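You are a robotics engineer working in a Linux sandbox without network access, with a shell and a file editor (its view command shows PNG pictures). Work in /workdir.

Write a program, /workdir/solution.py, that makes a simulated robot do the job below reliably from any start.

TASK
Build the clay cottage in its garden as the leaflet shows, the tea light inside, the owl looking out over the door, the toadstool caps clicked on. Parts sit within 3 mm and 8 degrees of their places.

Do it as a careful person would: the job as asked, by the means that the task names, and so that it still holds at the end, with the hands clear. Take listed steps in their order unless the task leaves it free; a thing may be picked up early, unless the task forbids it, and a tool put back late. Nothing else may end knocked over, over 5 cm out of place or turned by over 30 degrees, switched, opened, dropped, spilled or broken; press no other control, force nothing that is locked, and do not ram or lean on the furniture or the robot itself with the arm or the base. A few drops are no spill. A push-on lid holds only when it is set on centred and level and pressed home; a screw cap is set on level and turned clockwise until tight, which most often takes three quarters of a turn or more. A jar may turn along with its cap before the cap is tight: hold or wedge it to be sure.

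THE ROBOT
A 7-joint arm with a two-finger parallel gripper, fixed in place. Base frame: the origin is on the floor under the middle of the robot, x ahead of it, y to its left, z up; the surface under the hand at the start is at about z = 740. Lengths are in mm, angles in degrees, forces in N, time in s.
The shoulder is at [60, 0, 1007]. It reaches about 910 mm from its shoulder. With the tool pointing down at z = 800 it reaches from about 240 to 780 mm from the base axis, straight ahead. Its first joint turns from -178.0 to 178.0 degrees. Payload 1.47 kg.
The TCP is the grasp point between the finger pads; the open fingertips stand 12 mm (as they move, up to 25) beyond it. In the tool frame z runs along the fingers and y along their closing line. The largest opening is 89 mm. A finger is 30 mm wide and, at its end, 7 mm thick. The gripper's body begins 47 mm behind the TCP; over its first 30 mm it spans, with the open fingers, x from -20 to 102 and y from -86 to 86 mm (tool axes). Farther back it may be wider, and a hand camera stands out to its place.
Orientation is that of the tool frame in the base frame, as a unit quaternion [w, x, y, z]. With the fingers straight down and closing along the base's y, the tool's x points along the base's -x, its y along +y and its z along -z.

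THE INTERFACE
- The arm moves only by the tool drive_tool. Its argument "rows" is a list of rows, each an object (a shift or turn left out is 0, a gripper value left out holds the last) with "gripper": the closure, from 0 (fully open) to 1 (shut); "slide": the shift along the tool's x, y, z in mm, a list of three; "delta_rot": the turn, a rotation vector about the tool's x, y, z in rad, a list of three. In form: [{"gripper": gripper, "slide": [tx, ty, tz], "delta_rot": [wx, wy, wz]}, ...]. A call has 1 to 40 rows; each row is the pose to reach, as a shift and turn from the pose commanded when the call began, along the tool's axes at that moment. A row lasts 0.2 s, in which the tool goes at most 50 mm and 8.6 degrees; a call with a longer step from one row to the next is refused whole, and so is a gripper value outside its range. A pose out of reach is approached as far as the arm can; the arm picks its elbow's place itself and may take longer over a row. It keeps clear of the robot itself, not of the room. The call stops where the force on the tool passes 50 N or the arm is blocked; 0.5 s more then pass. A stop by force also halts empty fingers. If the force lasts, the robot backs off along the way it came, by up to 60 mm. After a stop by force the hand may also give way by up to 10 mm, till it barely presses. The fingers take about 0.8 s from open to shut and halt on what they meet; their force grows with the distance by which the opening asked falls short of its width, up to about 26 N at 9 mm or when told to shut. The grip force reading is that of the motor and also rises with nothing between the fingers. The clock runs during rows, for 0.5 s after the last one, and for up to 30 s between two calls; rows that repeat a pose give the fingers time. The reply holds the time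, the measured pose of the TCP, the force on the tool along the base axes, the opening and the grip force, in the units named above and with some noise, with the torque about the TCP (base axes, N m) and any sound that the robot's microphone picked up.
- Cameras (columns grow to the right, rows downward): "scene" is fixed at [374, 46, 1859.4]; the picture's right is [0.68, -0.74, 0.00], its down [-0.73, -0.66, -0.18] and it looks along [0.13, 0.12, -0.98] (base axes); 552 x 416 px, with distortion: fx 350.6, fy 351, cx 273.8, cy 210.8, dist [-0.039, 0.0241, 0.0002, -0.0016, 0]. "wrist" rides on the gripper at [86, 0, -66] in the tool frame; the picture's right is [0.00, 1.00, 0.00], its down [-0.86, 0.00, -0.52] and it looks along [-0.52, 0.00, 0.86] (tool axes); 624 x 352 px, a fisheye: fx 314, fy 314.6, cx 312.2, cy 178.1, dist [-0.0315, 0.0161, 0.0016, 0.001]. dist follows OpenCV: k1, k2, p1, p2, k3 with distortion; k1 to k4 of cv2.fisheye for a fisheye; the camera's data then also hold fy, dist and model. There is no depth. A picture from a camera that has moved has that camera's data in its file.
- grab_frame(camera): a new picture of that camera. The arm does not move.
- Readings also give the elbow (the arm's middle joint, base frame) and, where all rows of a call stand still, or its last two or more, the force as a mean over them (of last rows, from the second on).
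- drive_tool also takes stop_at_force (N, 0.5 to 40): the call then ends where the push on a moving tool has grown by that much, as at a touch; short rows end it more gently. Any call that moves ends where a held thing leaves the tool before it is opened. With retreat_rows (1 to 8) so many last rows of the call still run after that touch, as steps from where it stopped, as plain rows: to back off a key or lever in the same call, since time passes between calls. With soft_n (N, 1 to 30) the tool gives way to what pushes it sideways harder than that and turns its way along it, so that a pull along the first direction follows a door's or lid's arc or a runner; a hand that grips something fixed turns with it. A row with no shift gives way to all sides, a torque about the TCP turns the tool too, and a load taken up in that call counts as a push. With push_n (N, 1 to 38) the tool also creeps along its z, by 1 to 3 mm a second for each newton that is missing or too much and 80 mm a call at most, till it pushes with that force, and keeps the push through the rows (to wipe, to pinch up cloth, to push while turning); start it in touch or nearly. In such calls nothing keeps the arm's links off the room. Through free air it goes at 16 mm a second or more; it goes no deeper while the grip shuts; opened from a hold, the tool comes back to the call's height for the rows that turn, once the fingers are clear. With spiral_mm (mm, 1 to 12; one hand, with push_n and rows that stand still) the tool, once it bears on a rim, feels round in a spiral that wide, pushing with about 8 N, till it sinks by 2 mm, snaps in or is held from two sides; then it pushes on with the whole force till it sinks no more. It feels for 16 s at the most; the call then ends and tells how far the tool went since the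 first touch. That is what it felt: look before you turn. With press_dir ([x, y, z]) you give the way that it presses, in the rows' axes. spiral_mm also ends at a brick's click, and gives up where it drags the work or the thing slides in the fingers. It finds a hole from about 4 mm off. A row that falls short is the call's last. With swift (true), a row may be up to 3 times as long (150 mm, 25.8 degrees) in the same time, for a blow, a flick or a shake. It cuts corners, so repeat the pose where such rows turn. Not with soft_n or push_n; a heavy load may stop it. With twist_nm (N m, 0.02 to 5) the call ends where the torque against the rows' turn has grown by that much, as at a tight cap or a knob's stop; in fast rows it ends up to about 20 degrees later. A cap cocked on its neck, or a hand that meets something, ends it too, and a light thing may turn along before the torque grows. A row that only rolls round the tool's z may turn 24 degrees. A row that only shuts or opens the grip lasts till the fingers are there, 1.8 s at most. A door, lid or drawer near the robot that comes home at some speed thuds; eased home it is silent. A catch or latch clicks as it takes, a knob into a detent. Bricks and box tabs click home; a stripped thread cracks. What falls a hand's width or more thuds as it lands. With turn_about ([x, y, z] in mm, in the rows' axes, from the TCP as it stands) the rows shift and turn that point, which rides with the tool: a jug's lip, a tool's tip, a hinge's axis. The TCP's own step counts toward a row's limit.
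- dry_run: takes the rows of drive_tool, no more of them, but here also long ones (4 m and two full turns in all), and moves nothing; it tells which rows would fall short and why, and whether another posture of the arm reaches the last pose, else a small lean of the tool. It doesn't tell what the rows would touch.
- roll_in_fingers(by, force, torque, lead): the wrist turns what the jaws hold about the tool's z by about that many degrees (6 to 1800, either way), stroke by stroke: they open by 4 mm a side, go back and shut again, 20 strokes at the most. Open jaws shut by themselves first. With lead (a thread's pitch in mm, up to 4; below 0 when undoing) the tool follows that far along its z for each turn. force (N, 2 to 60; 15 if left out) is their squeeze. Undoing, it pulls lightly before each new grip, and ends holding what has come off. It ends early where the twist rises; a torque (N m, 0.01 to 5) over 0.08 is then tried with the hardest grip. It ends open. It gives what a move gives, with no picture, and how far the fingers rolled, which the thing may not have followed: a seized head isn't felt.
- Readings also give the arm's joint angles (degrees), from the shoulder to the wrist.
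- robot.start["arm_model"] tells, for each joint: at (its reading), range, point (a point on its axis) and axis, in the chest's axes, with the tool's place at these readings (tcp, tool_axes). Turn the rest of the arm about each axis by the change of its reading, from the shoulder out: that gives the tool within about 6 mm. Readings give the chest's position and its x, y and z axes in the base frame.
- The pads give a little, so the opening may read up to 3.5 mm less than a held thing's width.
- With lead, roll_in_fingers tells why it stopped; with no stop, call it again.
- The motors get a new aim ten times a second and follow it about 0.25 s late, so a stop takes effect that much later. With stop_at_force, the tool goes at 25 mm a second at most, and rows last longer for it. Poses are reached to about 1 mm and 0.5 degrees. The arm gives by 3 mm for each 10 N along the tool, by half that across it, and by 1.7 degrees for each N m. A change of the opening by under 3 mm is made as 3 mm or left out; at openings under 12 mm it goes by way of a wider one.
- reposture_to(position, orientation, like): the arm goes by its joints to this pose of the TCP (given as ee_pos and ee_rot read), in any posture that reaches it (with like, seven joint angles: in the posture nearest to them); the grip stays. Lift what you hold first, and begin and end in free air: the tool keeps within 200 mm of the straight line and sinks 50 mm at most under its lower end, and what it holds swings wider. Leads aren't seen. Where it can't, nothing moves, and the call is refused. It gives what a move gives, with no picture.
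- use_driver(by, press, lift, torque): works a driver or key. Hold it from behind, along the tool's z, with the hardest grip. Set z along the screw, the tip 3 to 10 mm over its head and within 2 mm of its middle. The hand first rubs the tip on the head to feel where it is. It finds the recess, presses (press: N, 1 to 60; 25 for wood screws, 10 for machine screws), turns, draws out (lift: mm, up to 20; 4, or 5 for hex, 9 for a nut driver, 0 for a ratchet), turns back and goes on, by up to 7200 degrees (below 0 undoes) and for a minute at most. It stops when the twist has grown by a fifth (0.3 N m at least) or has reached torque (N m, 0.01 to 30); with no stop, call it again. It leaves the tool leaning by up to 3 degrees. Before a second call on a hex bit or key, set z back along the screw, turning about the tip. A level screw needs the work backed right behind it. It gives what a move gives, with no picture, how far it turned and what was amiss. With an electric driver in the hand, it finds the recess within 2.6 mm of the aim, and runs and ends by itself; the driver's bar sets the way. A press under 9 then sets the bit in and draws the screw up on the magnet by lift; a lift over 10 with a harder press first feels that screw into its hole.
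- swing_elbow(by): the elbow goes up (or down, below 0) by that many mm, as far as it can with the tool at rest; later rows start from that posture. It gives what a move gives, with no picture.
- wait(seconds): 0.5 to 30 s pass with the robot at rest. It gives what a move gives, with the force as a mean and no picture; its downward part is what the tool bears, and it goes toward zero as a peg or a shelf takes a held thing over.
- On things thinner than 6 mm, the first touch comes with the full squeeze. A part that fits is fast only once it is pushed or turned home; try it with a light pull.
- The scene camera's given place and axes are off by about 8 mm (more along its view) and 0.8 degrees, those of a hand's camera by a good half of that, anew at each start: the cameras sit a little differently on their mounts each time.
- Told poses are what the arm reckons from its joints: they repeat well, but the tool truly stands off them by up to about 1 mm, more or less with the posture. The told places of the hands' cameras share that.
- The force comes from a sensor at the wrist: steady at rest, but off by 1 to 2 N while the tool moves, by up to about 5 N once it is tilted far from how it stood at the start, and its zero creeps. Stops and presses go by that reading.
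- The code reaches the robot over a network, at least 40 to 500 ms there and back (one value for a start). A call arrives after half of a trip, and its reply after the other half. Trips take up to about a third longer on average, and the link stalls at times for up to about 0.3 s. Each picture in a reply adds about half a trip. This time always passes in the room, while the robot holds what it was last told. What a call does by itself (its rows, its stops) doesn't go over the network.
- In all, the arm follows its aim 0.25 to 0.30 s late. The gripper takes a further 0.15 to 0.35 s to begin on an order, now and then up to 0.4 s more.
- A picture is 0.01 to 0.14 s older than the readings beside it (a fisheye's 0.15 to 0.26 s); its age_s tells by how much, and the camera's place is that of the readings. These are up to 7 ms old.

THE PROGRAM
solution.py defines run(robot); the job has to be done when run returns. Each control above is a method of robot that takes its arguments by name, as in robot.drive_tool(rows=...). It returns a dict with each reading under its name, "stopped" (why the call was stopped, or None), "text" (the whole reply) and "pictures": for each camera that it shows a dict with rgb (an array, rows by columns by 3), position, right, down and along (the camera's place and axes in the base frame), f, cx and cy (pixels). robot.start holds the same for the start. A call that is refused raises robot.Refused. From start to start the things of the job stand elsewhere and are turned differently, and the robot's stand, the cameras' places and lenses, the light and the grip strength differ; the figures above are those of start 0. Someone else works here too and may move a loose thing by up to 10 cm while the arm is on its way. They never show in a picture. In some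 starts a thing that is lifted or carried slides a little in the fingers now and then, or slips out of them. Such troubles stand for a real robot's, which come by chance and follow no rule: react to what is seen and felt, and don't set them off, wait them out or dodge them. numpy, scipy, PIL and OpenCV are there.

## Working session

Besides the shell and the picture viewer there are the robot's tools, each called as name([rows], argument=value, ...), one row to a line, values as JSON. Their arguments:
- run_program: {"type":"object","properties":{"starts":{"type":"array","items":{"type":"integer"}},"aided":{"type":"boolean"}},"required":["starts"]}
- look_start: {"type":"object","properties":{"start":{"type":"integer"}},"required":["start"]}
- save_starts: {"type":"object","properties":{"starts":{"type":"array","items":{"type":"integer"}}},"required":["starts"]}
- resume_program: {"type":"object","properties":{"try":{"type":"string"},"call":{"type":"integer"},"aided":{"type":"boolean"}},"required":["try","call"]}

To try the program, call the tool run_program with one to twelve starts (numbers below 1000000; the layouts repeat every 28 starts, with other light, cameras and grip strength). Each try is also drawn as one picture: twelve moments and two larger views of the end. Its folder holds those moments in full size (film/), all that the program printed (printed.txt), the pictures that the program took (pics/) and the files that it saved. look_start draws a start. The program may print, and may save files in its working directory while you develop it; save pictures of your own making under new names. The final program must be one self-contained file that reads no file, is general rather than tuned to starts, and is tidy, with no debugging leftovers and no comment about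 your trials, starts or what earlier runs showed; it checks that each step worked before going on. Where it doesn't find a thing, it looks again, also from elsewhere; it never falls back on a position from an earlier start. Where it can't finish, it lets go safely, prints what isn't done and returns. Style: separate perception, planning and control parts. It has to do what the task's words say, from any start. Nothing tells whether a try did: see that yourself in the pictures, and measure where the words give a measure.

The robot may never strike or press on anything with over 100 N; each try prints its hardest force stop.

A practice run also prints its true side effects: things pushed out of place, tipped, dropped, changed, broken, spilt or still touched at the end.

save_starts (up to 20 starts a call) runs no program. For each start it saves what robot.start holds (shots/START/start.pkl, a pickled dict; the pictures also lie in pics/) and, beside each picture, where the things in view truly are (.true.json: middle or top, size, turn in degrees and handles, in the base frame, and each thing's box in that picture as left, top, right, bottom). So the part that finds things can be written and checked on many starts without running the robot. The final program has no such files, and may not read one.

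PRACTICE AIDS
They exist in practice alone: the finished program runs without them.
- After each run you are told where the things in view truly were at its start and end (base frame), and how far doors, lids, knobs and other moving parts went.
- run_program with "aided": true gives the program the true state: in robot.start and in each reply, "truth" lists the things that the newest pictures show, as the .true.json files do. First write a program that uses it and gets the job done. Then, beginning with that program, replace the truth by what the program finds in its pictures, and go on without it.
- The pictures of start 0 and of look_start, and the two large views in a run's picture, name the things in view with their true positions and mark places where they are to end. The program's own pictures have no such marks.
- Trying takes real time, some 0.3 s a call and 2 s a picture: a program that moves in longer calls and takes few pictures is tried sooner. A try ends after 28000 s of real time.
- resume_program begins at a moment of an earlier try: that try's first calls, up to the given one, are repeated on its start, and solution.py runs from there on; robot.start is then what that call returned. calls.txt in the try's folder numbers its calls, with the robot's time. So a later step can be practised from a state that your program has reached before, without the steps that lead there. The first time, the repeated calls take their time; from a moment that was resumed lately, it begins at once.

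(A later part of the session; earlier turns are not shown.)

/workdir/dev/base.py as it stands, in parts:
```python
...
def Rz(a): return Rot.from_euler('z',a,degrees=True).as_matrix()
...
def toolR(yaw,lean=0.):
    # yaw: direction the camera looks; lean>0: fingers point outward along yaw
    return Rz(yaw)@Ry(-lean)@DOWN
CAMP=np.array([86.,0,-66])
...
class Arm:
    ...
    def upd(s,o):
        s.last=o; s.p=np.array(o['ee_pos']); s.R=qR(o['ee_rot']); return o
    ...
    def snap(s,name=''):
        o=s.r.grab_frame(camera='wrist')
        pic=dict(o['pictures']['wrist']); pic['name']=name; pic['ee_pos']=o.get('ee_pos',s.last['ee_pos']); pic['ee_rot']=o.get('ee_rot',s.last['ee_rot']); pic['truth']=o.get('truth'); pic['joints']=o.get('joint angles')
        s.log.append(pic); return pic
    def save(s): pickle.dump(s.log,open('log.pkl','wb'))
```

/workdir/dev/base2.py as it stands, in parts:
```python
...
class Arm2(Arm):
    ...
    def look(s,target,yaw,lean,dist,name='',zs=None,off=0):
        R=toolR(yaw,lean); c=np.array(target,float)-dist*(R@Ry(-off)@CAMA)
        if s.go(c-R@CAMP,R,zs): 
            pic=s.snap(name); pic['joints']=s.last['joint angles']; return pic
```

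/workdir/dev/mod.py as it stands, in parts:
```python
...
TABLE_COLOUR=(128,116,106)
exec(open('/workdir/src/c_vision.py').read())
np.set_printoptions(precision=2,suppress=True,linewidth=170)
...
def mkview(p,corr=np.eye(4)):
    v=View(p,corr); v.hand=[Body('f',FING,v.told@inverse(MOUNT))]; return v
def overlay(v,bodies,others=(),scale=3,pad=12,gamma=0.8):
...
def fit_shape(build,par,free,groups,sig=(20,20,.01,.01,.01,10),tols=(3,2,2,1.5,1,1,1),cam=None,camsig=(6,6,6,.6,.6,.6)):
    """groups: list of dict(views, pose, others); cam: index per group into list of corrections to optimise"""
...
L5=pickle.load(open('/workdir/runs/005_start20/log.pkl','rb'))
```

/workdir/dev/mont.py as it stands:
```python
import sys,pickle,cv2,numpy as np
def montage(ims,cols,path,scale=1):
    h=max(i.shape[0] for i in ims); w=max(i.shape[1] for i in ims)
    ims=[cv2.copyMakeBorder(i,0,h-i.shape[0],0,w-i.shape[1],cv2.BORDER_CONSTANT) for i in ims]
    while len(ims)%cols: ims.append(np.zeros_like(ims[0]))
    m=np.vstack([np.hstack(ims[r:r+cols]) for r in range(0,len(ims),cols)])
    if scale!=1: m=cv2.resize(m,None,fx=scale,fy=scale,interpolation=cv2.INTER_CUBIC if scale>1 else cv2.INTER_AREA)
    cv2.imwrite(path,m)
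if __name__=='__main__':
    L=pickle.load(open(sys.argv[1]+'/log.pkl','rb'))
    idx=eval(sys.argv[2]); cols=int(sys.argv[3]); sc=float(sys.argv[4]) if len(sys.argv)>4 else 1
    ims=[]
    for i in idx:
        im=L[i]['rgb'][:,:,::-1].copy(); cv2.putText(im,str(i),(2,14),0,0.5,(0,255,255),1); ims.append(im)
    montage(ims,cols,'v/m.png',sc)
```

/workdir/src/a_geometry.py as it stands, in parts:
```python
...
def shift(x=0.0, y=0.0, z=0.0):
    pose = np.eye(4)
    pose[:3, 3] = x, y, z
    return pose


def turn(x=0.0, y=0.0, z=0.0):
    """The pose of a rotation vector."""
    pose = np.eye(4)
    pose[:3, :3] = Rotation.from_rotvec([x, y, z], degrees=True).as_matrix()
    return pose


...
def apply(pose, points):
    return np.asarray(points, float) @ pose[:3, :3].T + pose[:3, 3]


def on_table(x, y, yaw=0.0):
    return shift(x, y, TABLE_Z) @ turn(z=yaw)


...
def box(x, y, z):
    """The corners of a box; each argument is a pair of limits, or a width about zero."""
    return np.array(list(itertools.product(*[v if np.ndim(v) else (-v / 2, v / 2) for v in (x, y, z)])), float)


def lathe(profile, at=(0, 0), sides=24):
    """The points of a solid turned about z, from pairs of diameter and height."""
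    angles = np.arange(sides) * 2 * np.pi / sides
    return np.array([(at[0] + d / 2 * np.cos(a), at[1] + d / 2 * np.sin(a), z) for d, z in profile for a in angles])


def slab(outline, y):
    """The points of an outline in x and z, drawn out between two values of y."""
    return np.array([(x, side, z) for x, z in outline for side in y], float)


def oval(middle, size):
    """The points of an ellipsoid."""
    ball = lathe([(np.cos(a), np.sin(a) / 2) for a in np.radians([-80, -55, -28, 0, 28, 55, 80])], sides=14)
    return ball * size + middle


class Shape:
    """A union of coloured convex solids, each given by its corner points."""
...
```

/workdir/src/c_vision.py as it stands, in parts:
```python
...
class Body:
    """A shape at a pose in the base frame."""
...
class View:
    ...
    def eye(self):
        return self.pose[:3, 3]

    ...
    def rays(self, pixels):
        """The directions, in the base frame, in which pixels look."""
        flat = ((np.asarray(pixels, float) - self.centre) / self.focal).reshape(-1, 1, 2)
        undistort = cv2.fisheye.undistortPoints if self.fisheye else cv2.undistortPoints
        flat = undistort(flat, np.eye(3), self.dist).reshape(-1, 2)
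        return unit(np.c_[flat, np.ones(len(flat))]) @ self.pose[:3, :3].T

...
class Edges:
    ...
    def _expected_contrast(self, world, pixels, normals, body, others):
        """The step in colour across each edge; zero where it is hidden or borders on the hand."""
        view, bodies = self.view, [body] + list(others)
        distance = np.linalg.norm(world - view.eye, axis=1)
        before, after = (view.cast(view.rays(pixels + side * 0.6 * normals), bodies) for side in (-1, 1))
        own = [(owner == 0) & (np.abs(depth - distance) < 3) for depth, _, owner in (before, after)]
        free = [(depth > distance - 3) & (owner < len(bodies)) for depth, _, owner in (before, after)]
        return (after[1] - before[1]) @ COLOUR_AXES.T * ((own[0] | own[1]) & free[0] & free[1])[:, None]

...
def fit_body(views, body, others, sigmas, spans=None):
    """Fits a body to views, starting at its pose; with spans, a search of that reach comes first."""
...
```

View /workdir/v/m.png

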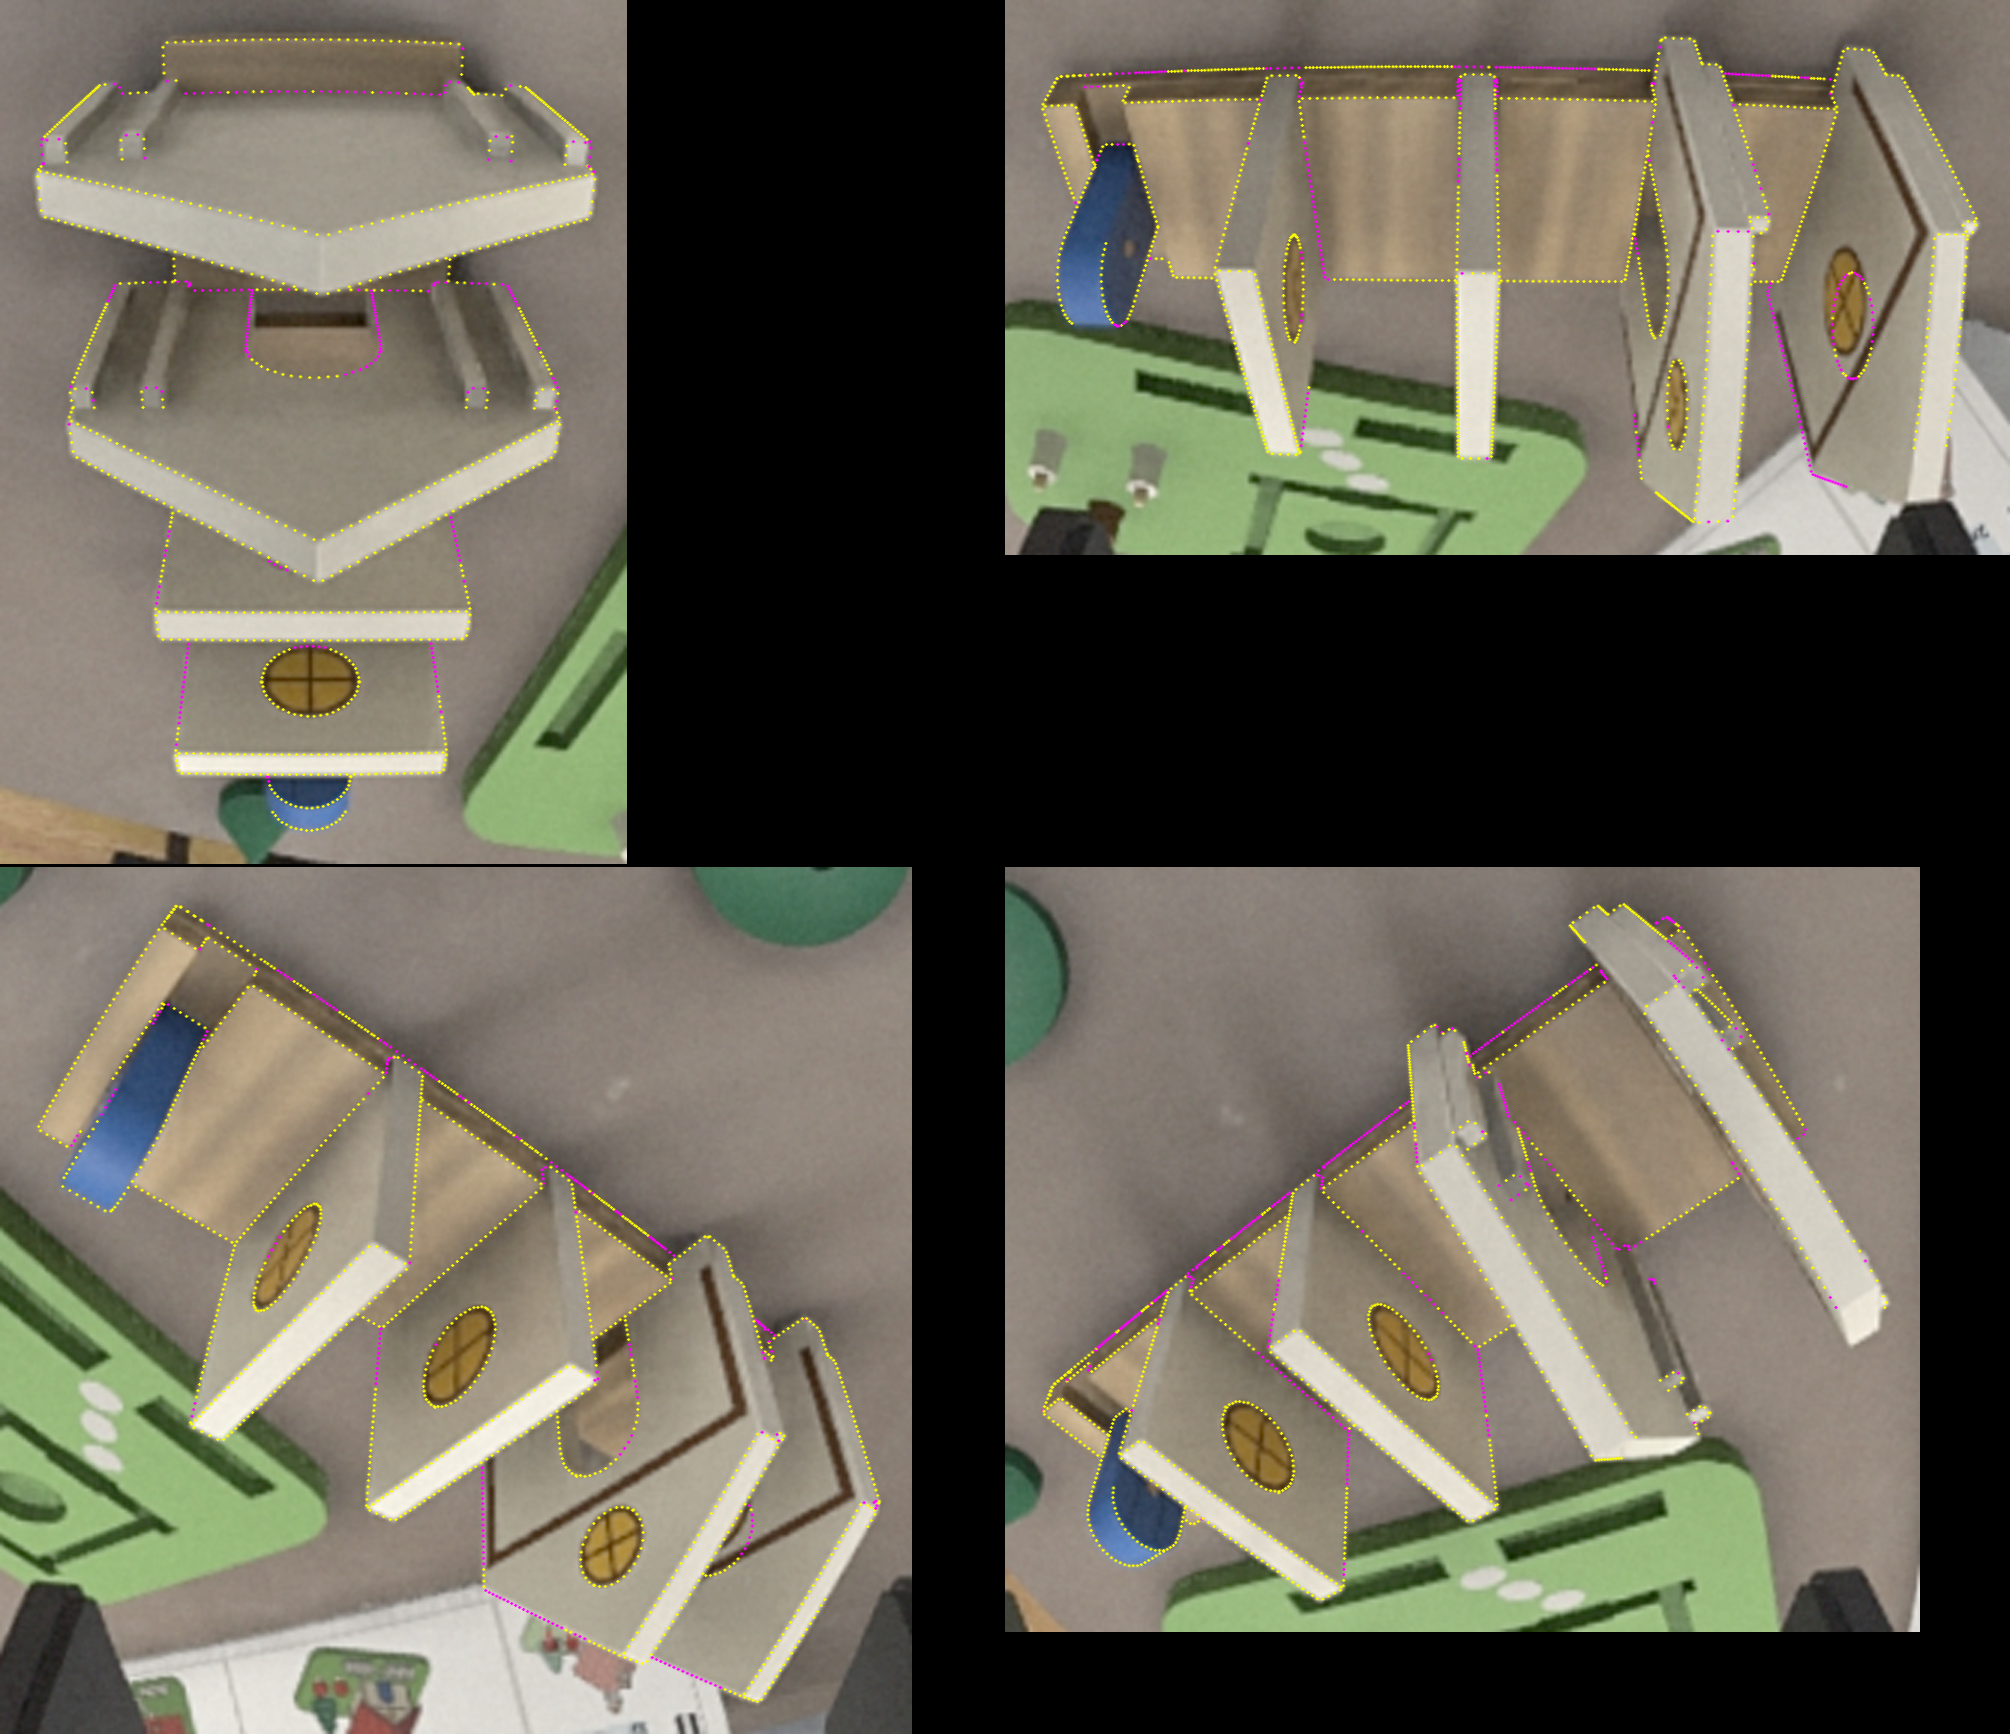

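```bash
cd /workdir; cat > dev/m_small.py <<'EOF'
exec(open('/workdir/dev/mod.py').read())
corr,_,PP=pickle.load(open('dev/cal5.pkl','rb'))
WOOD=(200,175,130); TILE=(190,75,65); BEAM=(90,60,40); FIR=(55,125,85); STONE=(150,150,148); WHITE=(235,235,230); CLAY=(195,115,70); OWL=(165,95,55); RED=(200,45,45)
ims=[]
def go(name,build,par,idx,P,free=None,fixed=(),yaw=10,span=(4,4,0,0,0,0),show=(0,1),scale=4,L=L5,c=corr):
    print(name); V=[mkview(L[i],c) for i in idx]
    f=fit_body(V,Body('',Shape(*build(**par)),P),[],(5,5,.01,.01,.01,yaw),span)
    g=[dict(views=V,pose=f.pose@shift(z=-.3))]
    par,sh=fit_shape(build,par,[k for k in par if k not in fixed],g,sig=(5,5,.01,.01,.01,yaw),tols=(4,3,3,2,2,1.5,1,1))
    ims.extend(overlay(V[i],[Body('p',sh,g[0]['pose'])],scale=scale,gamma=.7,pad=6) for i in show)
    return par
def roof(L,ex,ez,t,bz,bx,bw,rw,rh,py,pw,ph,sl):
    S=[]
    n=np.array([sl,1])/np.hypot(sl,1)
    for s in (-1,1):
        top=np.array([ex,ez]); low=top-t*n; brd=low-bz*n
        ap=lambda p:(0,p[1]+sl*p[0])
        m=lambda pts:[(s*x,z) for x,z in pts]
        S.append((slab(m([top,low,ap(low),ap(top)]),(-L/2,L/2)),TILE))
        for e in (-1,1): S.append((slab(m([low,low-bz*n+bx*np.array([1,-sl]),ap(brd),ap(low)]),(e*(L/2-bw),e*L/2)),BEAM))
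    S.append((box(rw,L,(ez+sl*(ex-rw/2),rh)),TILE))
    for e in (-1,1): S.append((np.vstack([box(pw,pw,(rh,ph-1.5)),box(pw-2,pw-2,(ph-1,ph))])+(0,e*py,0),WOOD))
    return S
go('roof',roof,dict(L=109,ex=62,ez=9,t=5,bz=6,bx=0,bw=6,rw=16,rh=77,py=37,pw=8,ph=86,sl=.8),range(23,29),on_table(416,-290,-134),fixed=('sl',),span=(3,3,0,0,0,2),show=(0,1),scale=2.5)
montage(ims,2,'v/m2.png'); ims.clear()
def chim(w,w2,h1,h2,pd,ph): return [(box(w,w,(0,h1)),STONE),(box(w2,w2,(h1,h2)),STONE),(lathe([(pd,h2),(pd,ph-2),(pd-2.5,ph)],sides=12),WOOD)]
go('chim',chim,dict(w=23,w2=26,h1=26,h2=30,pd=6,ph=39),range(29,32),on_table(409,-135,166),span=(3,3,0,0,0,3),show=(0,2))
def owl(d0,d1,z1,d2,h,ex,ed,eh,ix,iy,iz,id_,by,bz,bw,bh,wx,wz,ww,wh):
    S=[(lathe([(d0,0),(d1,z1),(d2,h)]),OWL)]
    for s in (-1,1):
        S+=[(lathe([(ed,h-1),(ed*.8,(h+eh)/2),(1.5,eh)],(s*ex,0),10),OWL),(oval((s*ix,iy,iz),(id_,4,id_)),WHITE),(oval((s*wx,0,wz),(4,ww,wh)),(110,65,40))]
    S.append((oval((0,by,bz),(bw,4,bh)),(215,205,185)))
    return S
go('owl',owl,dict(d0=20,d1=22,z1=16,d2=19,h=32,ex=7,ed=5,eh=38,ix=4.5,iy=-9,iz=26,id_=7.5,by=-9.5,bz=12,bw=13,bh=13,wx=10,wz=14,ww=12,wh=16),range(32,36),on_table(328,-416,-22),yaw=1,show=(0,1,3))
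def tea(d,h,fd,fz,fh): return [(lathe([(d,0),(d,h)],sides=32),WHITE),(lathe([(fd*.5,h),(fd,fz),(fd*.7,(fz+fh)/2),(1,fh)],sides=12),(225,175,60))]
go('tea',tea,dict(d=37,h=18,fd=8,fz=25,fh=36),range(36,39),on_table(404,-442,0),yaw=.01,show=(0,))
def fence(L,W,h,pw,pt,pp,ph,pe,r0,r1,rt):
    S=[(box(L,W,(0,h)),WHITE),(box(4*pp,rt,(r0,r1)),WHITE)]
    for k in range(-2,3): S.append((slab([(-pw/2,h),(pw/2,h),(pw/2,pe),(0,ph),(-pw/2,pe)],(-pt/2,pt/2))+(k*pp,0,0),WHITE))
    return S
go('fence',fence,dict(L=62,W=14,h=8,pw=9,pt=7,pp=12.5,ph=39,pe=33,r0=19,r1=24,rt=5),range(40,43),on_table(624,-289,74),span=(3,3,0,0,0,3),show=(0,1,2),scale=3)
def pot(d,h,hd): return [(lathe([(d,0),(d,h)]),CLAY),(lathe([(hd,h-1),(hd,h+.05)],sides=16),(60,30,15))]
go('pot',pot,dict(d=16,h=16,hd=7.5),range(43,46),on_table(585,-272,0),yaw=.01,show=(0,))
def tier(d,h1,d2,h,hd): return [(lathe([(d,0),(d,h1),(d2,h)],sides=32),FIR),(lathe([(hd,h-1),(hd,h+.05)],sides=16),(10,30,15))]
go('large',tier,dict(d=54,h1=8,d2=20,h=20,hd=7.5),range(46,49),on_table(422,344,0),yaw=.01,show=(0,),scale=3)
def tip(d,h1,d2,h): return [(lathe([(d,0),(d,h1),(d2,h)],sides=32),FIR)]
go('small',tip,dict(d=32,h1=8,d2=2,h=34),range(49,52),on_table(324,179,0),yaw=.01,show=(0,))
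def cap(d,h1,d2,h2,d3,h3,h): return [(lathe([(d,0),(d,h1),(d2,h2),(d3,h3),(2,h)],sides=24),RED)]
v=mkview(L5[39],corr); r=v.rays([(312-75+228/2,178-65+105/2)])[0]; p=v.eye+r*(748-v.eye[2])/r[2]
go('cap',cap,dict(d=30,h1=7,d2=25,h2=12,d3=15,h3=15.5,h=17),[39,24,27],on_table(*p[:2]),yaw=.01,show=(0,))
montage(ims,5,'v/m.png')
EOF
python3 dev/m_small.py
```

```text
roof
{'L': 111.2, 'ex': 62.38, 'ez': 9.46, 't': 6.89, 'bz': 4.36, 'bx': -0.75, 'bw': 6.0, 'rw': 15.35, 'rh': 75.92, 'py': 36.15, 'pw': 7.53, 'ph': 86.37, 'sl': 0.8}
 weak: ['bx', 'bw'] rms,share [0.34 0.57]
 pose [ 416.14 -290.23  739.7 ] -133.79
chim
{'w': 22.2, 'w2': 25.78, 'h1': 26.0, 'h2': 29.51, 'pd': 5.74, 'ph': 38.83}
 weak: [] rms,share [0.27 0.91]
 pose [ 409.28 -134.56  739.7 ] 166.73
owl
{'d0': 21.56, 'd1': 20.72, 'z1': 16.8, 'd2': 17.78, 'h': 34.6, 'ex': 7.38, 'ed': 5.79, 'eh': 40.84, 'ix': 5.36, 'iy': -8.81, 'iz': 27.99, 'id_': 6.25, 'by': -9.84, 'bz': 16.89, 'bw': 13.57, 'bh': 11.35, 'wx': 10.75, 'wz': 16.48, 'ww': 10.87, 'wh': 15.39}
 weak: ['d1', 'z1', 'id_', 'by', 'bw', 'ww', 'wh'] rms,share [0.38 0.47]
 pose [ 328.17 -415.43  739.7 ] -22.24
tea
{'d': 37.25, 'h': 18.77, 'fd': 8.76, 'fz': 24.82, 'fh': 35.82}
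 weak: [] rms,share [0.22 0.76]
 pose [ 403.95 -441.61  739.7 ] 0.00
fence
{'L': 62.11, 'W': 14.12, 'h': 10.56, 'pw': 9.26, 'pt': 5.73, 'pp': 12.06, 'ph': 41.53, 'pe': 35.47, 'r0': 15.28, 'r1': 22.87, 'rt': 4.45}
 weak: ['r0'] rms,share [0.25 0.77]
 pose [ 624.56 -288.71  739.7 ] 74.31
pot
{'d': 15.65, 'h': 15.75, 'hd': 6.82}
 weak: [] rms,share [0.26 0.91]
 pose [ 585.1  -272.34  739.7 ] -0.00
large
{'d': 53.79, 'h1': 8.98, 'd2': 20.0, 'h': 20.01, 'hd': 6.79}
 weak: ['d2'] rms,share [0.31 0.86]
 pose [422.6  344.69 739.7 ] -0.00
small
{'d': 31.82, 'h1': 10.07, 'd2': 2.15, 'h': 33.68}
 weak: ['h1'] rms,share [0.23 0.96]
 pose [324.42 179.01 739.7 ] 0.00
cap
{'d': 30.01, 'h1': 6.63, 'd2': 28.13, 'h2': 11.26, 'd3': 15.0, 'h3': 15.5, 'h': 17.0}
 weak: ['d', 'h1', 'd3', 'h3', 'h'] rms,share [0.26 0.49]
 pose [ 593.94 -454.95  739.7 ] 0.00
```

View /workdir/v/m.png

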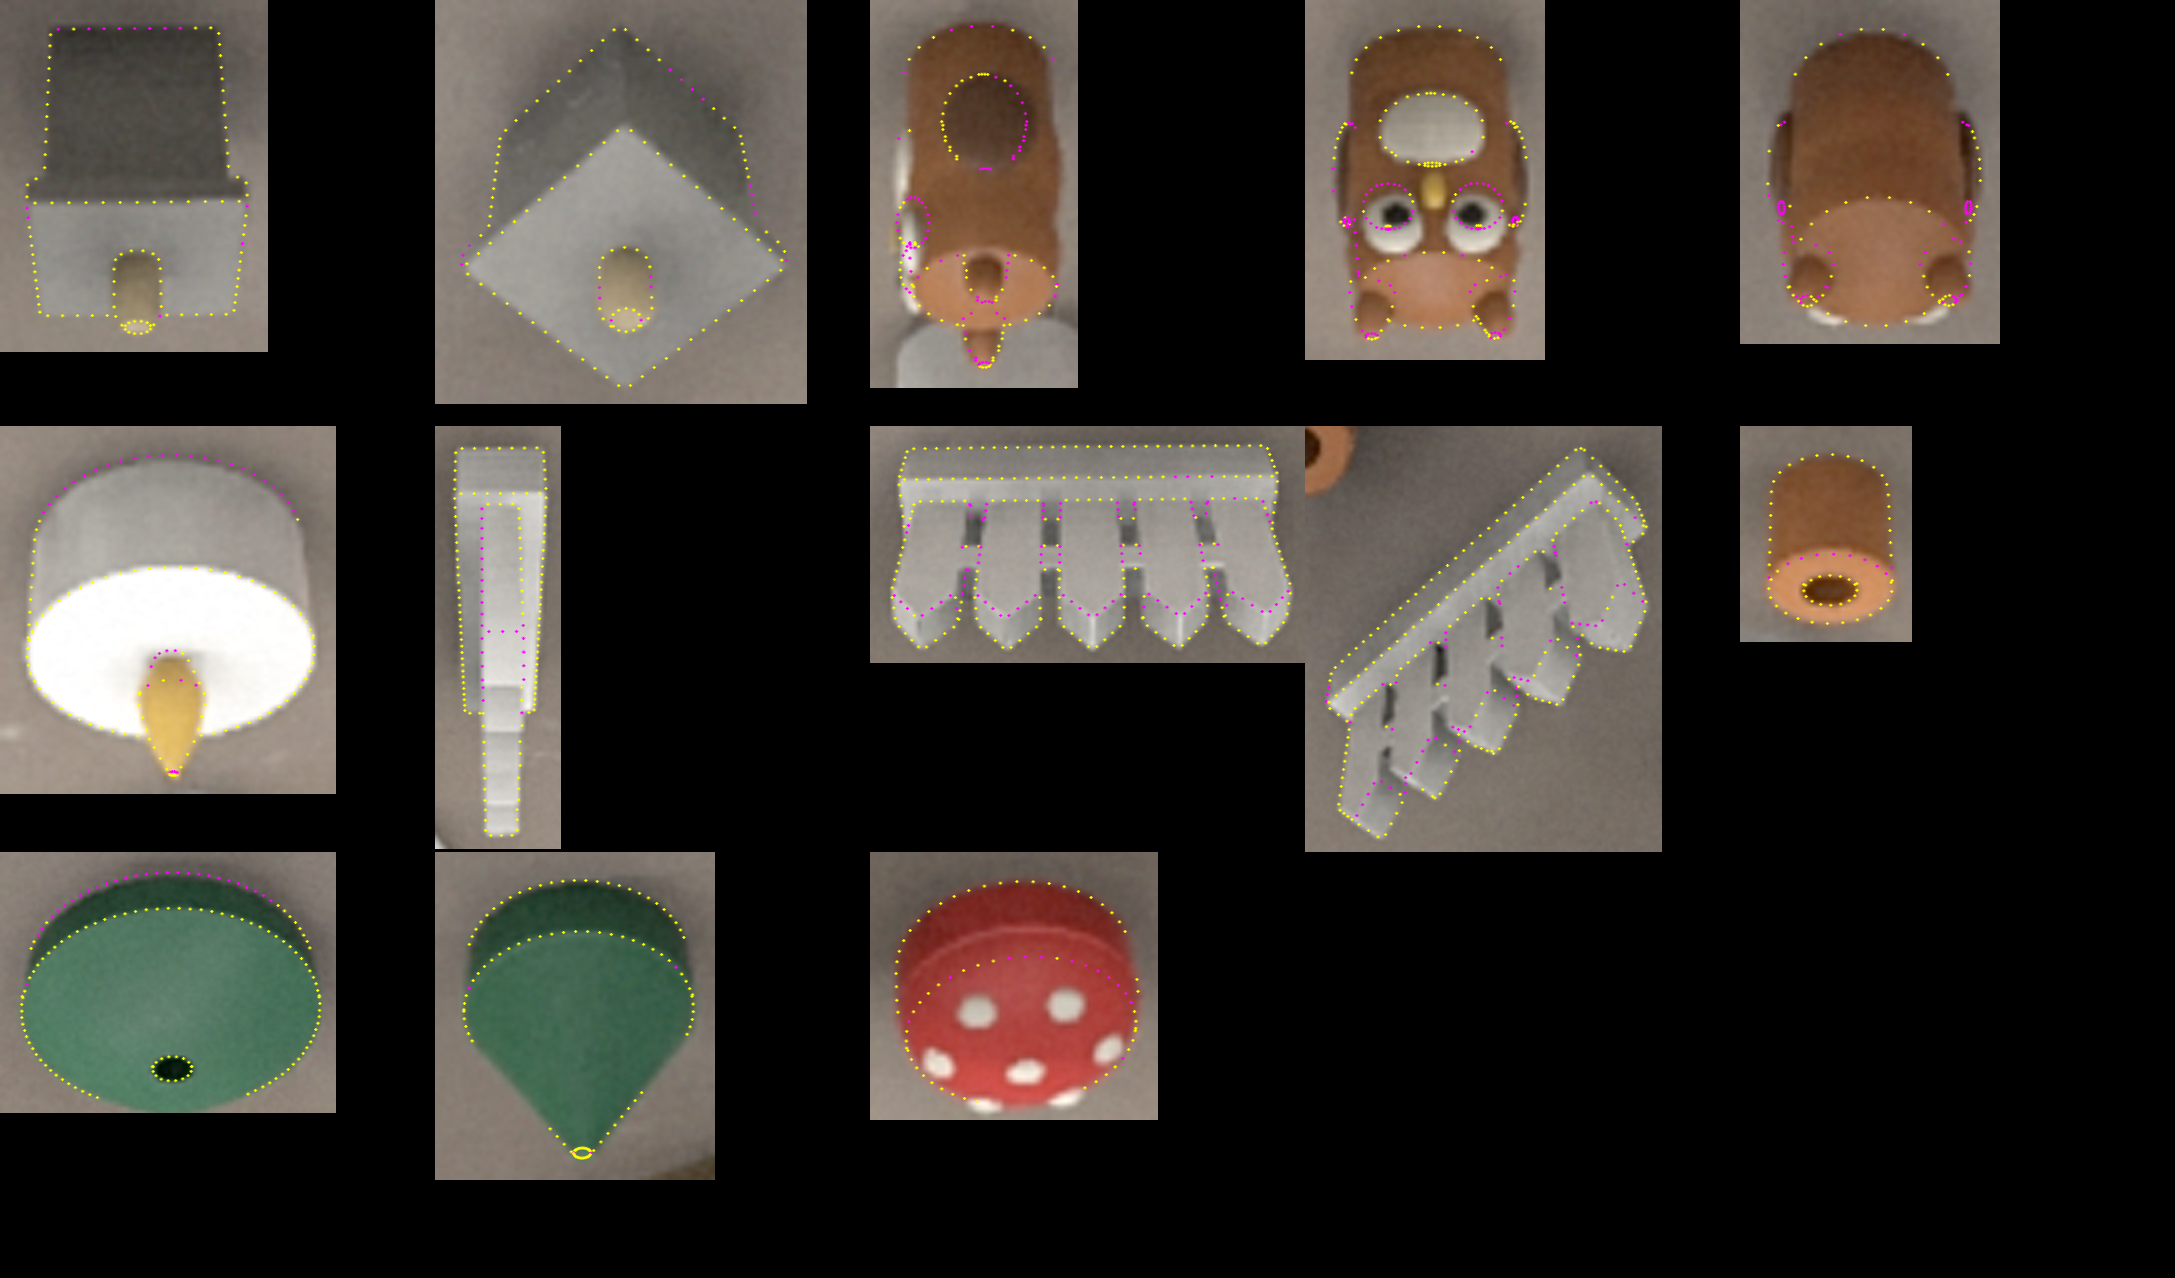

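View /workdir/v/m2.png

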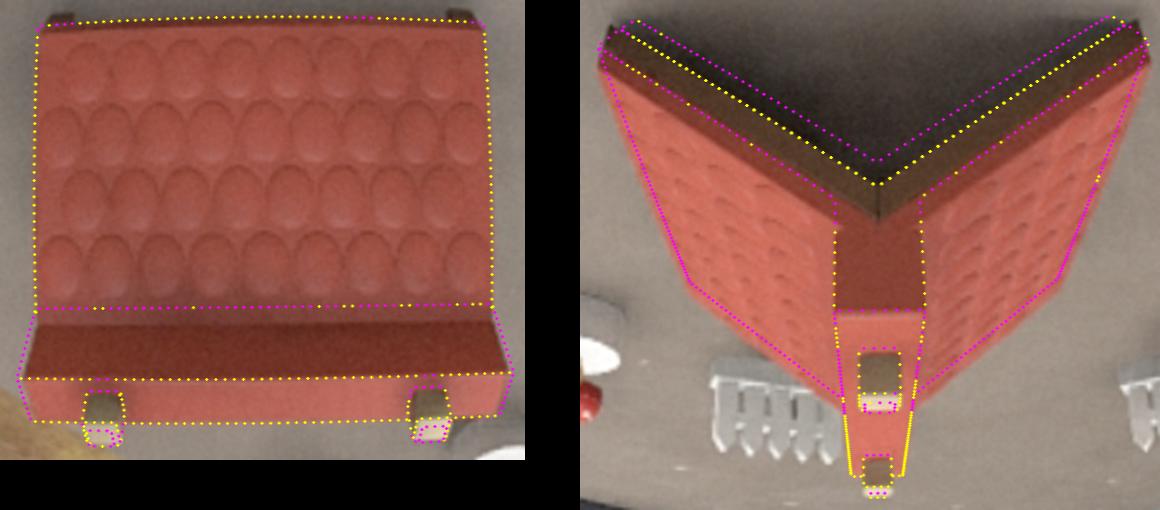

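```bash
cd /workdir; python3 - <<'EOF'
s=open('src/c_vision.py').read()
s=s.replace("(np.abs(depth - distance) < 3)","(np.abs(depth - distance) < 7)").replace("(depth > distance - 3) &","(depth > distance - 7) &")
open('src/c_vision.py','w').write(s)
s=open('dev/m_small.py').read()
head=s[:s.index('def roof')]
body='''
def roof(L,ex,ez,t,bz,bw,rw,rh,py,pw,ph,sl,pc):
    S=[]
    for s in (-1,1):
        m=lambda a,b:[(s*ex,a),(s*ex,b),(0,a+sl*ex),(0,b+sl*ex)]
        S.append((slab(m(ez,ez-t),(-L/2,L/2)),TILE))
        for e in (-1,1): S.append((slab(m(ez-t,bz),(e*(L/2-bw),e*L/2)),BEAM))
    S.append((box(rw,L,(ez+sl*(ex-rw/2)-1,rh)),TILE))
    for e in (-1,1): S.append((np.vstack([box(pw,pw,(rh,ph-1.5)),box(pw-pc,pw-pc,(ph-1,ph))])+(0,e*py,0),WOOD))
    return S
go('roof',roof,dict(L=109,ex=62,ez=14,t=6.4,bz=0,bw=7,rw=16,rh=77,py=37,pw=8,ph=86,sl=.8,pc=1.5),range(23,29),on_table(416,-290,-134),span=(3,3,0,0,0,2),show=(0,1),scale=2)
def owl(d0,d1,z1,d2,h,dn,zn,ex,ed,eh,ix,iy,iz,id_,by,bz,bw,bh,wx,wy,wz,ww,wh):
    S=[(lathe([(d0,0),(d1,z1),(dn,zn)]),OWL),(lathe([(dn,zn),(d2+1,(zn+h)/2),(d2,h)]),OWL)]
    for s in (-1,1):
        S+=[(lathe([(ed,h-1),(ed*.8,(h+eh)/2),(1.5,eh)],(s*ex,0),10),OWL),(oval((s*ix,iy,iz),(id_,3,id_)),WHITE),(oval((s*wx,wy,wz),(3,ww,wh)),(110,65,40))]
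    S.append((oval((0,by,bz),(bw,3,bh)),(215,205,185)))
    return S
go('owl',owl,dict(d0=21,d1=22,z1=14,d2=19,h=35,dn=19.5,zn=26,ex=7,ed=5,eh=41,ix=4.8,iy=-9.2,iz=31,id_=8,by=-10,bz=16.5,bw=13,bh=12,wx=10.3,wy=1,wz=16,ww=12,wh=16),range(32,36),on_table(328,-416,-22),yaw=1,show=(0,1,3))
def tier(d,h1,d2,h,hd): return [(lathe([(d,0),(d,h1),(d2,h)],sides=32),FIR),(lathe([(hd,h-1),(hd,h+.05)],sides=16),(10,30,15))]
go('large',tier,dict(d=54,h1=9,d2=16,h=20,hd=7),range(46,49),on_table(422,344,0),yaw=.01,show=(0,),scale=3)
go('medium',tier,dict(d=44,h1=9,d2=16,h=20,hd=7),[11,14,15,16,17,19,20,21],on_table(672,382,0),yaw=.01,show=(1,),scale=5)
def cap(d,h1,d2,h2,d3,h3,h): return [(lathe([(d,0),(d,h1),(d2,h2),(d3,h3),(2,h)],sides=24),RED)]
go('cap',cap,dict(d=30,h1=8,d2=26,h2=12.5,d3=16,h3=16,h=17.5),[39,24,27,36,37,38,40,41,42],on_table(593.9,-455),yaw=.01,show=(0,1,2),scale=5)
montage(ims[:2],2,'v/m2.png'); montage(ims[2:],4,'v/m.png')
a=cv2.imread('v/m2.png'); b=cv2.imread('v/m.png'); montage([a,b],2,'v/m.png')
'''
open('dev/m_small2.py','w').write(head+body)
EOF
python3 dev/m_small2.py
```

```text
roof
{'L': 109.05, 'ex': 62.12, 'ez': 14.66, 't': 6.23, 'bz': 0.19, 'bw': 6.67, 'rw': 15.4, 'rh': 75.92, 'py': 36.01, 'pw': 7.24, 'ph': 85.08, 'sl': 0.79, 'pc': -0.42}
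 weak: [] rms,share [0.26 0.86]
 pose [ 416.09 -290.16  739.71] -133.80
owl
{'d0': 21.59, 'd1': 21.29, 'z1': 17.8, 'd2': 17.86, 'h': 34.65, 'dn': 19.55, 'zn': 25.91, 'ex': 7.42, 'ed': 5.88, 'eh': 40.96, 'ix': 4.53, 'iy': -8.38, 'iz': 30.32, 'id_': 8.21, 'by': -9.78, 'bz': 16.99, 'bw': 13.4, 'bh': 11.42, 'wx': 10.91, 'wy': 0.99, 'wz': 16.88, 'ww': 12.19, 'wh': 16.31}
 weak: ['d1', 'z1', 'bw', 'wh'] rms,share [0.33 0.63]
 pose [ 328.04 -415.63  739.7 ] -22.06
large
{'d': 53.8, 'h1': 9.08, 'd2': 16.0, 'h': 20.04, 'hd': 6.78}
 weak: ['d2'] rms,share [0.31 0.84]
 pose [422.58 344.72 739.7 ] -0.00
medium
{'d': 43.55, 'h1': 8.34, 'd2': 21.72, 'h': 19.59, 'hd': 6.2}
 weak: ['d2'] rms,share [0.27 0.86]
 pose [672.77 382.4  739.7 ] -0.00
cap
{'d': 29.5, 'h1': 8.08, 'd2': 28.08, 'h2': 11.18, 'd3': 16.37, 'h3': 15.72, 'h': 17.5}
 weak: ['h1', 'd3', 'h3', 'h'] rms,share [0.31 0.75]
 pose [ 593.73 -455.12  739.7 ] 0.00
```

View /workdir/v/m.png

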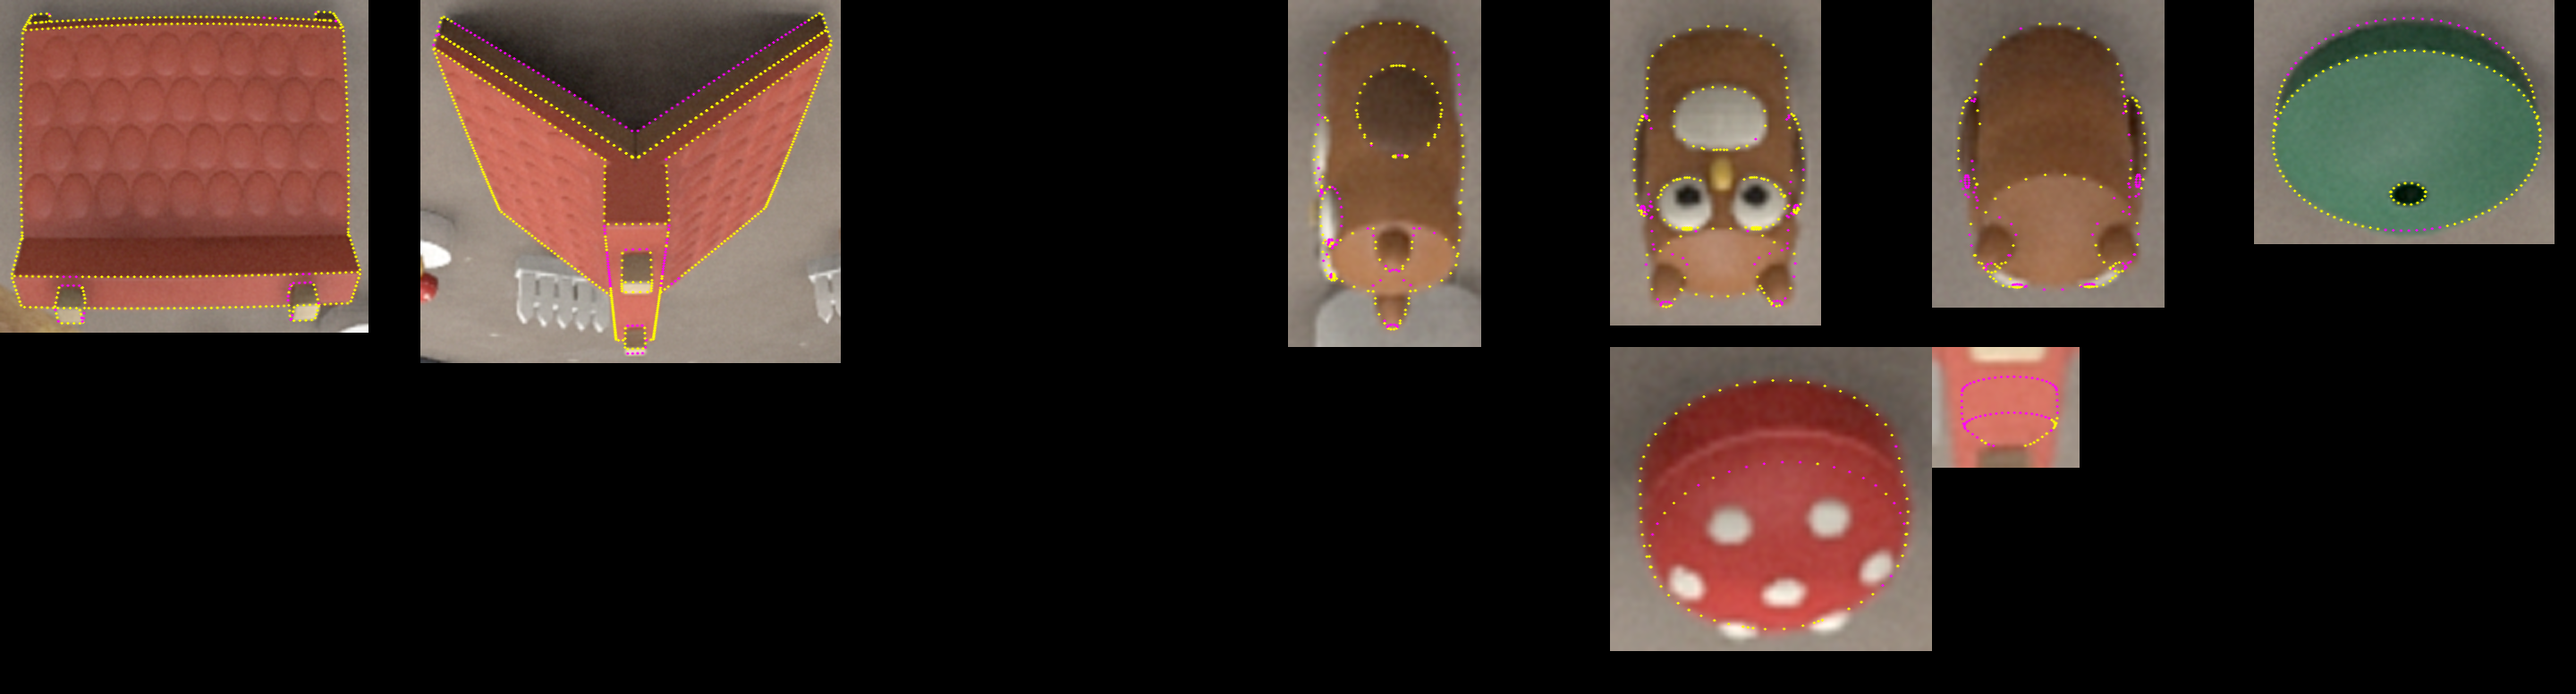

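```bash
cd /workdir; cat > src/b_kit.py <<'EOF'
# ======================================================================================
# The kit. Each shape stands on z = 0; the fronts of the plate, the gables and the owl face -y.
# ======================================================================================

TABLE_COLOUR = (128, 116, 106)
GRASS, GROOVE, FIR, HOLE = (118, 165, 92), (55, 85, 45), (55, 120, 82), (20, 25, 15)
CREAM, WHITE, STONE, PAPER = (232, 224, 198), (235, 235, 230), (145, 145, 143), (225, 222, 215)
DOWEL, OAK, BEAM, AMBER = (200, 175, 130), (170, 135, 90), (85, 58, 38), (225, 175, 60)
TILE, RED, CLAY, FEATHER, BLUE = (190, 75, 65), (200, 50, 48), (200, 120, 72), (170, 100, 60), (45, 85, 170)

PLATE_TOP, SLOT_FLOOR = 14.0, 6.0
HOUSE, TRUNK = (-42.0, 24.0), (72.0, 42.0)
STEMS, FENCE_SLOTS = ((52.0, -22.0), (96.0, -14.0)), ((-58.0, -74.0), (28.0, -74.0))
GABLE_OFFSET, WALL_OFFSET, RIDGE_PEG_OFFSET, RIDGE_TOP = 42.0, 40.0, 36.0, 76.0
RACK_PITCH = 52.0


def peg(at, bottom, top):
    return lathe([(6, bottom), (6, top - 1.5), (3.5, top)], at, 12), DOWEL


def arch(width, height, y):
    top = [(width / 2 * np.cos(a), height - width / 2 * (1 - np.sin(a))) for a in np.linspace(0, np.pi, 9)]
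    return slab(top + [(-width / 2, 0), (width / 2, 0)], y)


def window(diameter, height, y):
    angles = np.arange(16) * np.pi / 8
    return slab(np.c_[np.cos(angles), np.sin(angles)] * diameter / 2 + (0, height), y), BEAM


def plate_shape():
    """Grooves and hollows are drawn on as dark patches, and a lighter one stands for each stepping stone."""
    corners = [(sx * (95 + 30 * np.cos(a)), sy * (62 + 30 * np.sin(a)), z) for sx in (-1, 1) for sy in (-1, 1)
               for a in np.linspace(0, np.pi / 2, 6) for z in (0, PLATE_TOP)]
    skin = (PLATE_TOP - 1, PLATE_TOP + 0.05)
    x, y = HOUSE
    hollows = [box(101.2, 10.2, skin) + (x, y + side * GABLE_OFFSET, 0) for side in (-1, 1)]
    hollows += [box(10.2, 2 * GABLE_OFFSET, skin) + (x + side * WALL_OFFSET, y, 0) for side in (-1, 1)]
    hollows += [box(29.2, 14.2, skin) + (x, y - GABLE_OFFSET, 0), lathe([(39.4, z) for z in skin], HOUSE)]
    hollows += [box(63.4, 15.4, skin) + (*slot, 0) for slot in FENCE_SLOTS]
    stone = lathe([(1, PLATE_TOP - 1), (1, PLATE_TOP + 0.3)]) * (18, 12, 1)
    solids = [(np.array(corners), GRASS)] + [(hollow, GROOVE) for hollow in hollows]
    solids += [(apply(shift(x, y) @ turn(z=angle), stone), (185, 180, 170))
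               for x, y, angle in ((-40, -34, 0), (-26, -48, -20), (-15, -62, 0))]
    solids += [(lathe([(19.6, PLATE_TOP), (16, 30)], TRUNK), (100, 65, 50)), peg(TRUNK, 30, 80)]
    for stem in STEMS:
        solids += [(lathe([(16, PLATE_TOP), (13.2, 32)], stem), (215, 210, 195)), peg(stem, 32, 39)]
    return Shape(*solids)


def rack_shape():
    cuts = [-18, -7.25, 7.25] + [k * RACK_PITCH + side * 5.2 for k in range(1, 5) for side in (-1, 1)] + [226]
    return Shape((box(70, (-18, 226), (0, SLOT_FLOOR)), OAK),
                 *[(box(70, span, (0, 14)), OAK) for span in zip(cuts[::2], cuts[1::2])])


def gable_shape(*openings):
    solids = [(slab([(-50, 0), (50, 0), (50, 72), (0, 112), (-50, 72)], (-4.5, 4.5)), CREAM)]
    for side in (-1, 1):
        solids += [(box((side * a, side * b), (0, 9.3), (11.5, 67.8)), CREAM) for a, b in ((31, 35), (45.2, 49.6))]
    return Shape(*solids, *openings)


def roof_shape():
    def layer(side, low, high, y):
        return slab([(side * 62, low), (side * 62, high), (0, low + 49.6), (0, high + 49.6)], y)

    solids = [(box(15.6, 109, (57, RIDGE_TOP)), TILE)]
    for side in (-1, 1):
        solids += [(layer(side, 8, 14.4, (-54.5, 54.5)), TILE),
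                   (box(7.2, 7.2, (RIDGE_TOP, 85.3)) + (0, side * RIDGE_PEG_OFFSET, 0), DOWEL)]
        solids += [(layer(side, 0, 8, (end * 47.6, end * 54.5)), BEAM) for end in (-1, 1)]
    return Shape(*solids)


def owl_shape():
    solids = [(lathe([(21.4, 0), (21.4, 18), (19.6, 26), (19, 30), (18, 34.7)]), FEATHER),
              (oval((0, -9.8, 17), (13.4, 3, 11.5)), (215, 205, 185))]
    for side in (-1, 1):
        solids += [(lathe([(5.8, 33.7), (4.7, 38), (1.5, 41)], (side * 7.3, 0), 10), FEATHER),
                   (oval((side * 4.5, -8.4, 30.3), (8.2, 3, 8.2)), WHITE),
                   (oval((side * 10.7, 1, 17), (3, 12.2, 16.3)), (110, 65, 40))]
    return Shape(*solids, spacing=1.5)


def fence_shape():
    picket = slab([(-4.6, 10), (4.6, 10), (4.6, 35.6), (0, 41.7), (-4.6, 35.6)], (-2.9, 2.9))
    return Shape((box(62, 14, (0, 10.3)), WHITE), (box(48, 4.5, (16, 23)), WHITE),
                 *[(picket + (12 * k, 0, 0), WHITE) for k in range(-2, 3)])


def turned_shape(profile, colour, *extras):
    return Shape((lathe(profile, sides=32), colour), *extras, spacing=1.5)


def bore(top):
    return lathe([(6.8, top - 1), (6.8, top + 0.05)], sides=16), HOLE


SHAPES = {
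    "plate": plate_shape(),
    "rack": rack_shape(),
    "leaflet": Shape((apply(turn(x=-30), box(420, (0, 2), (0, 297))), PAPER), spacing=6),
    "door": Shape((arch(28, 54, (-6.5, 6.5)), BLUE), spacing=1.5),
    "side wall": Shape((box(73.6, 9, (0, 72)), CREAM), window(28.4, 44, (-4.6, 4.6))),
    "doorway gable": gable_shape(window(22.3, 80, (-4.6, 0)), (arch(30.6, 55.4, (-4.6, 4.6)), (100, 88, 72))),
    "window gable": gable_shape(window(28.4, 44, (-4.6, 0))),
    "roof": roof_shape(),
    "owl": owl_shape(),
    "fence": fence_shape(),
    "chimney": Shape((box(22.2, 22.2, (0, 26)), STONE), (box(26, 26, (26, 29.6)), STONE), peg((0, 0), 29.6, 39),
                     spacing=1.5),
    "tea light": turned_shape([(37, 0), (37, 18.8)], WHITE,
                              (lathe([(4.5, 18.8), (8.7, 25), (6, 30.5), (1, 36)], sides=12), AMBER)),
    "chimney pot": turned_shape([(15.8, 0), (15.8, 16)], CLAY, bore(16)),
    "large tier": turned_shape([(52.5, 0), (54, 9), (18, 20)], FIR, bore(20)),
    "medium tier": turned_shape([(43, 0), (44, 9), (18, 20)], FIR, bore(20)),
    "small tier": turned_shape([(31.5, 0), (32, 10), (2, 33.8)], FIR),
    "cap": turned_shape([(29.6, 0), (29.6, 8), (27.6, 11), (23, 13.8), (16, 16), (2, 17.5)], RED),
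}

EOF
cat > dev/ex3.py <<'EOF'

def run(robot):
    a=Arm2(robot)
    import json
    print(json.dumps(robot.start['truth'])[:0])
    a.log.append(dict(robot.start['pictures']['scene'],name='scene',truth=robot.start.get('truth')))
    azs=[90,60,30,0,-30,-60]
    for az in azs:
        R=toolR(az+180,-31); c=np.array([60,0,1230])+Rz(az)@[560,0,0]
        a.go(c-R@CAMP,R); a.snap('sweep')
    if abs(robot.start['ee_pos'][0]-424.8)<1:
        a.look([470,15,750],180,-25,235,'plate')
        for g in (0.1,0.2,0.3,0.4,0.5,0.6,0.7,0.8,0.9,1.0,0.85,0.5,0):
            o=a.upd(robot.drive_tool(rows=[dict(gripper=g)]*1)); t=o['time_s']; w=o['opening']
            o=a.upd(robot.wait(seconds=0.5))
            print(g,t,w,o['opening'],o['grasp_force']); p=a.snap('grip'); p['opening']=o['opening']
        print(robot.dry_run(rows=[dict(slide=[100,0,0]),dict(slide=[500,0,0])]))
    a.save()
EOF
cat dev/base.py dev/base2.py dev/ex3.py > solution.py
```

```text
(no output)
```

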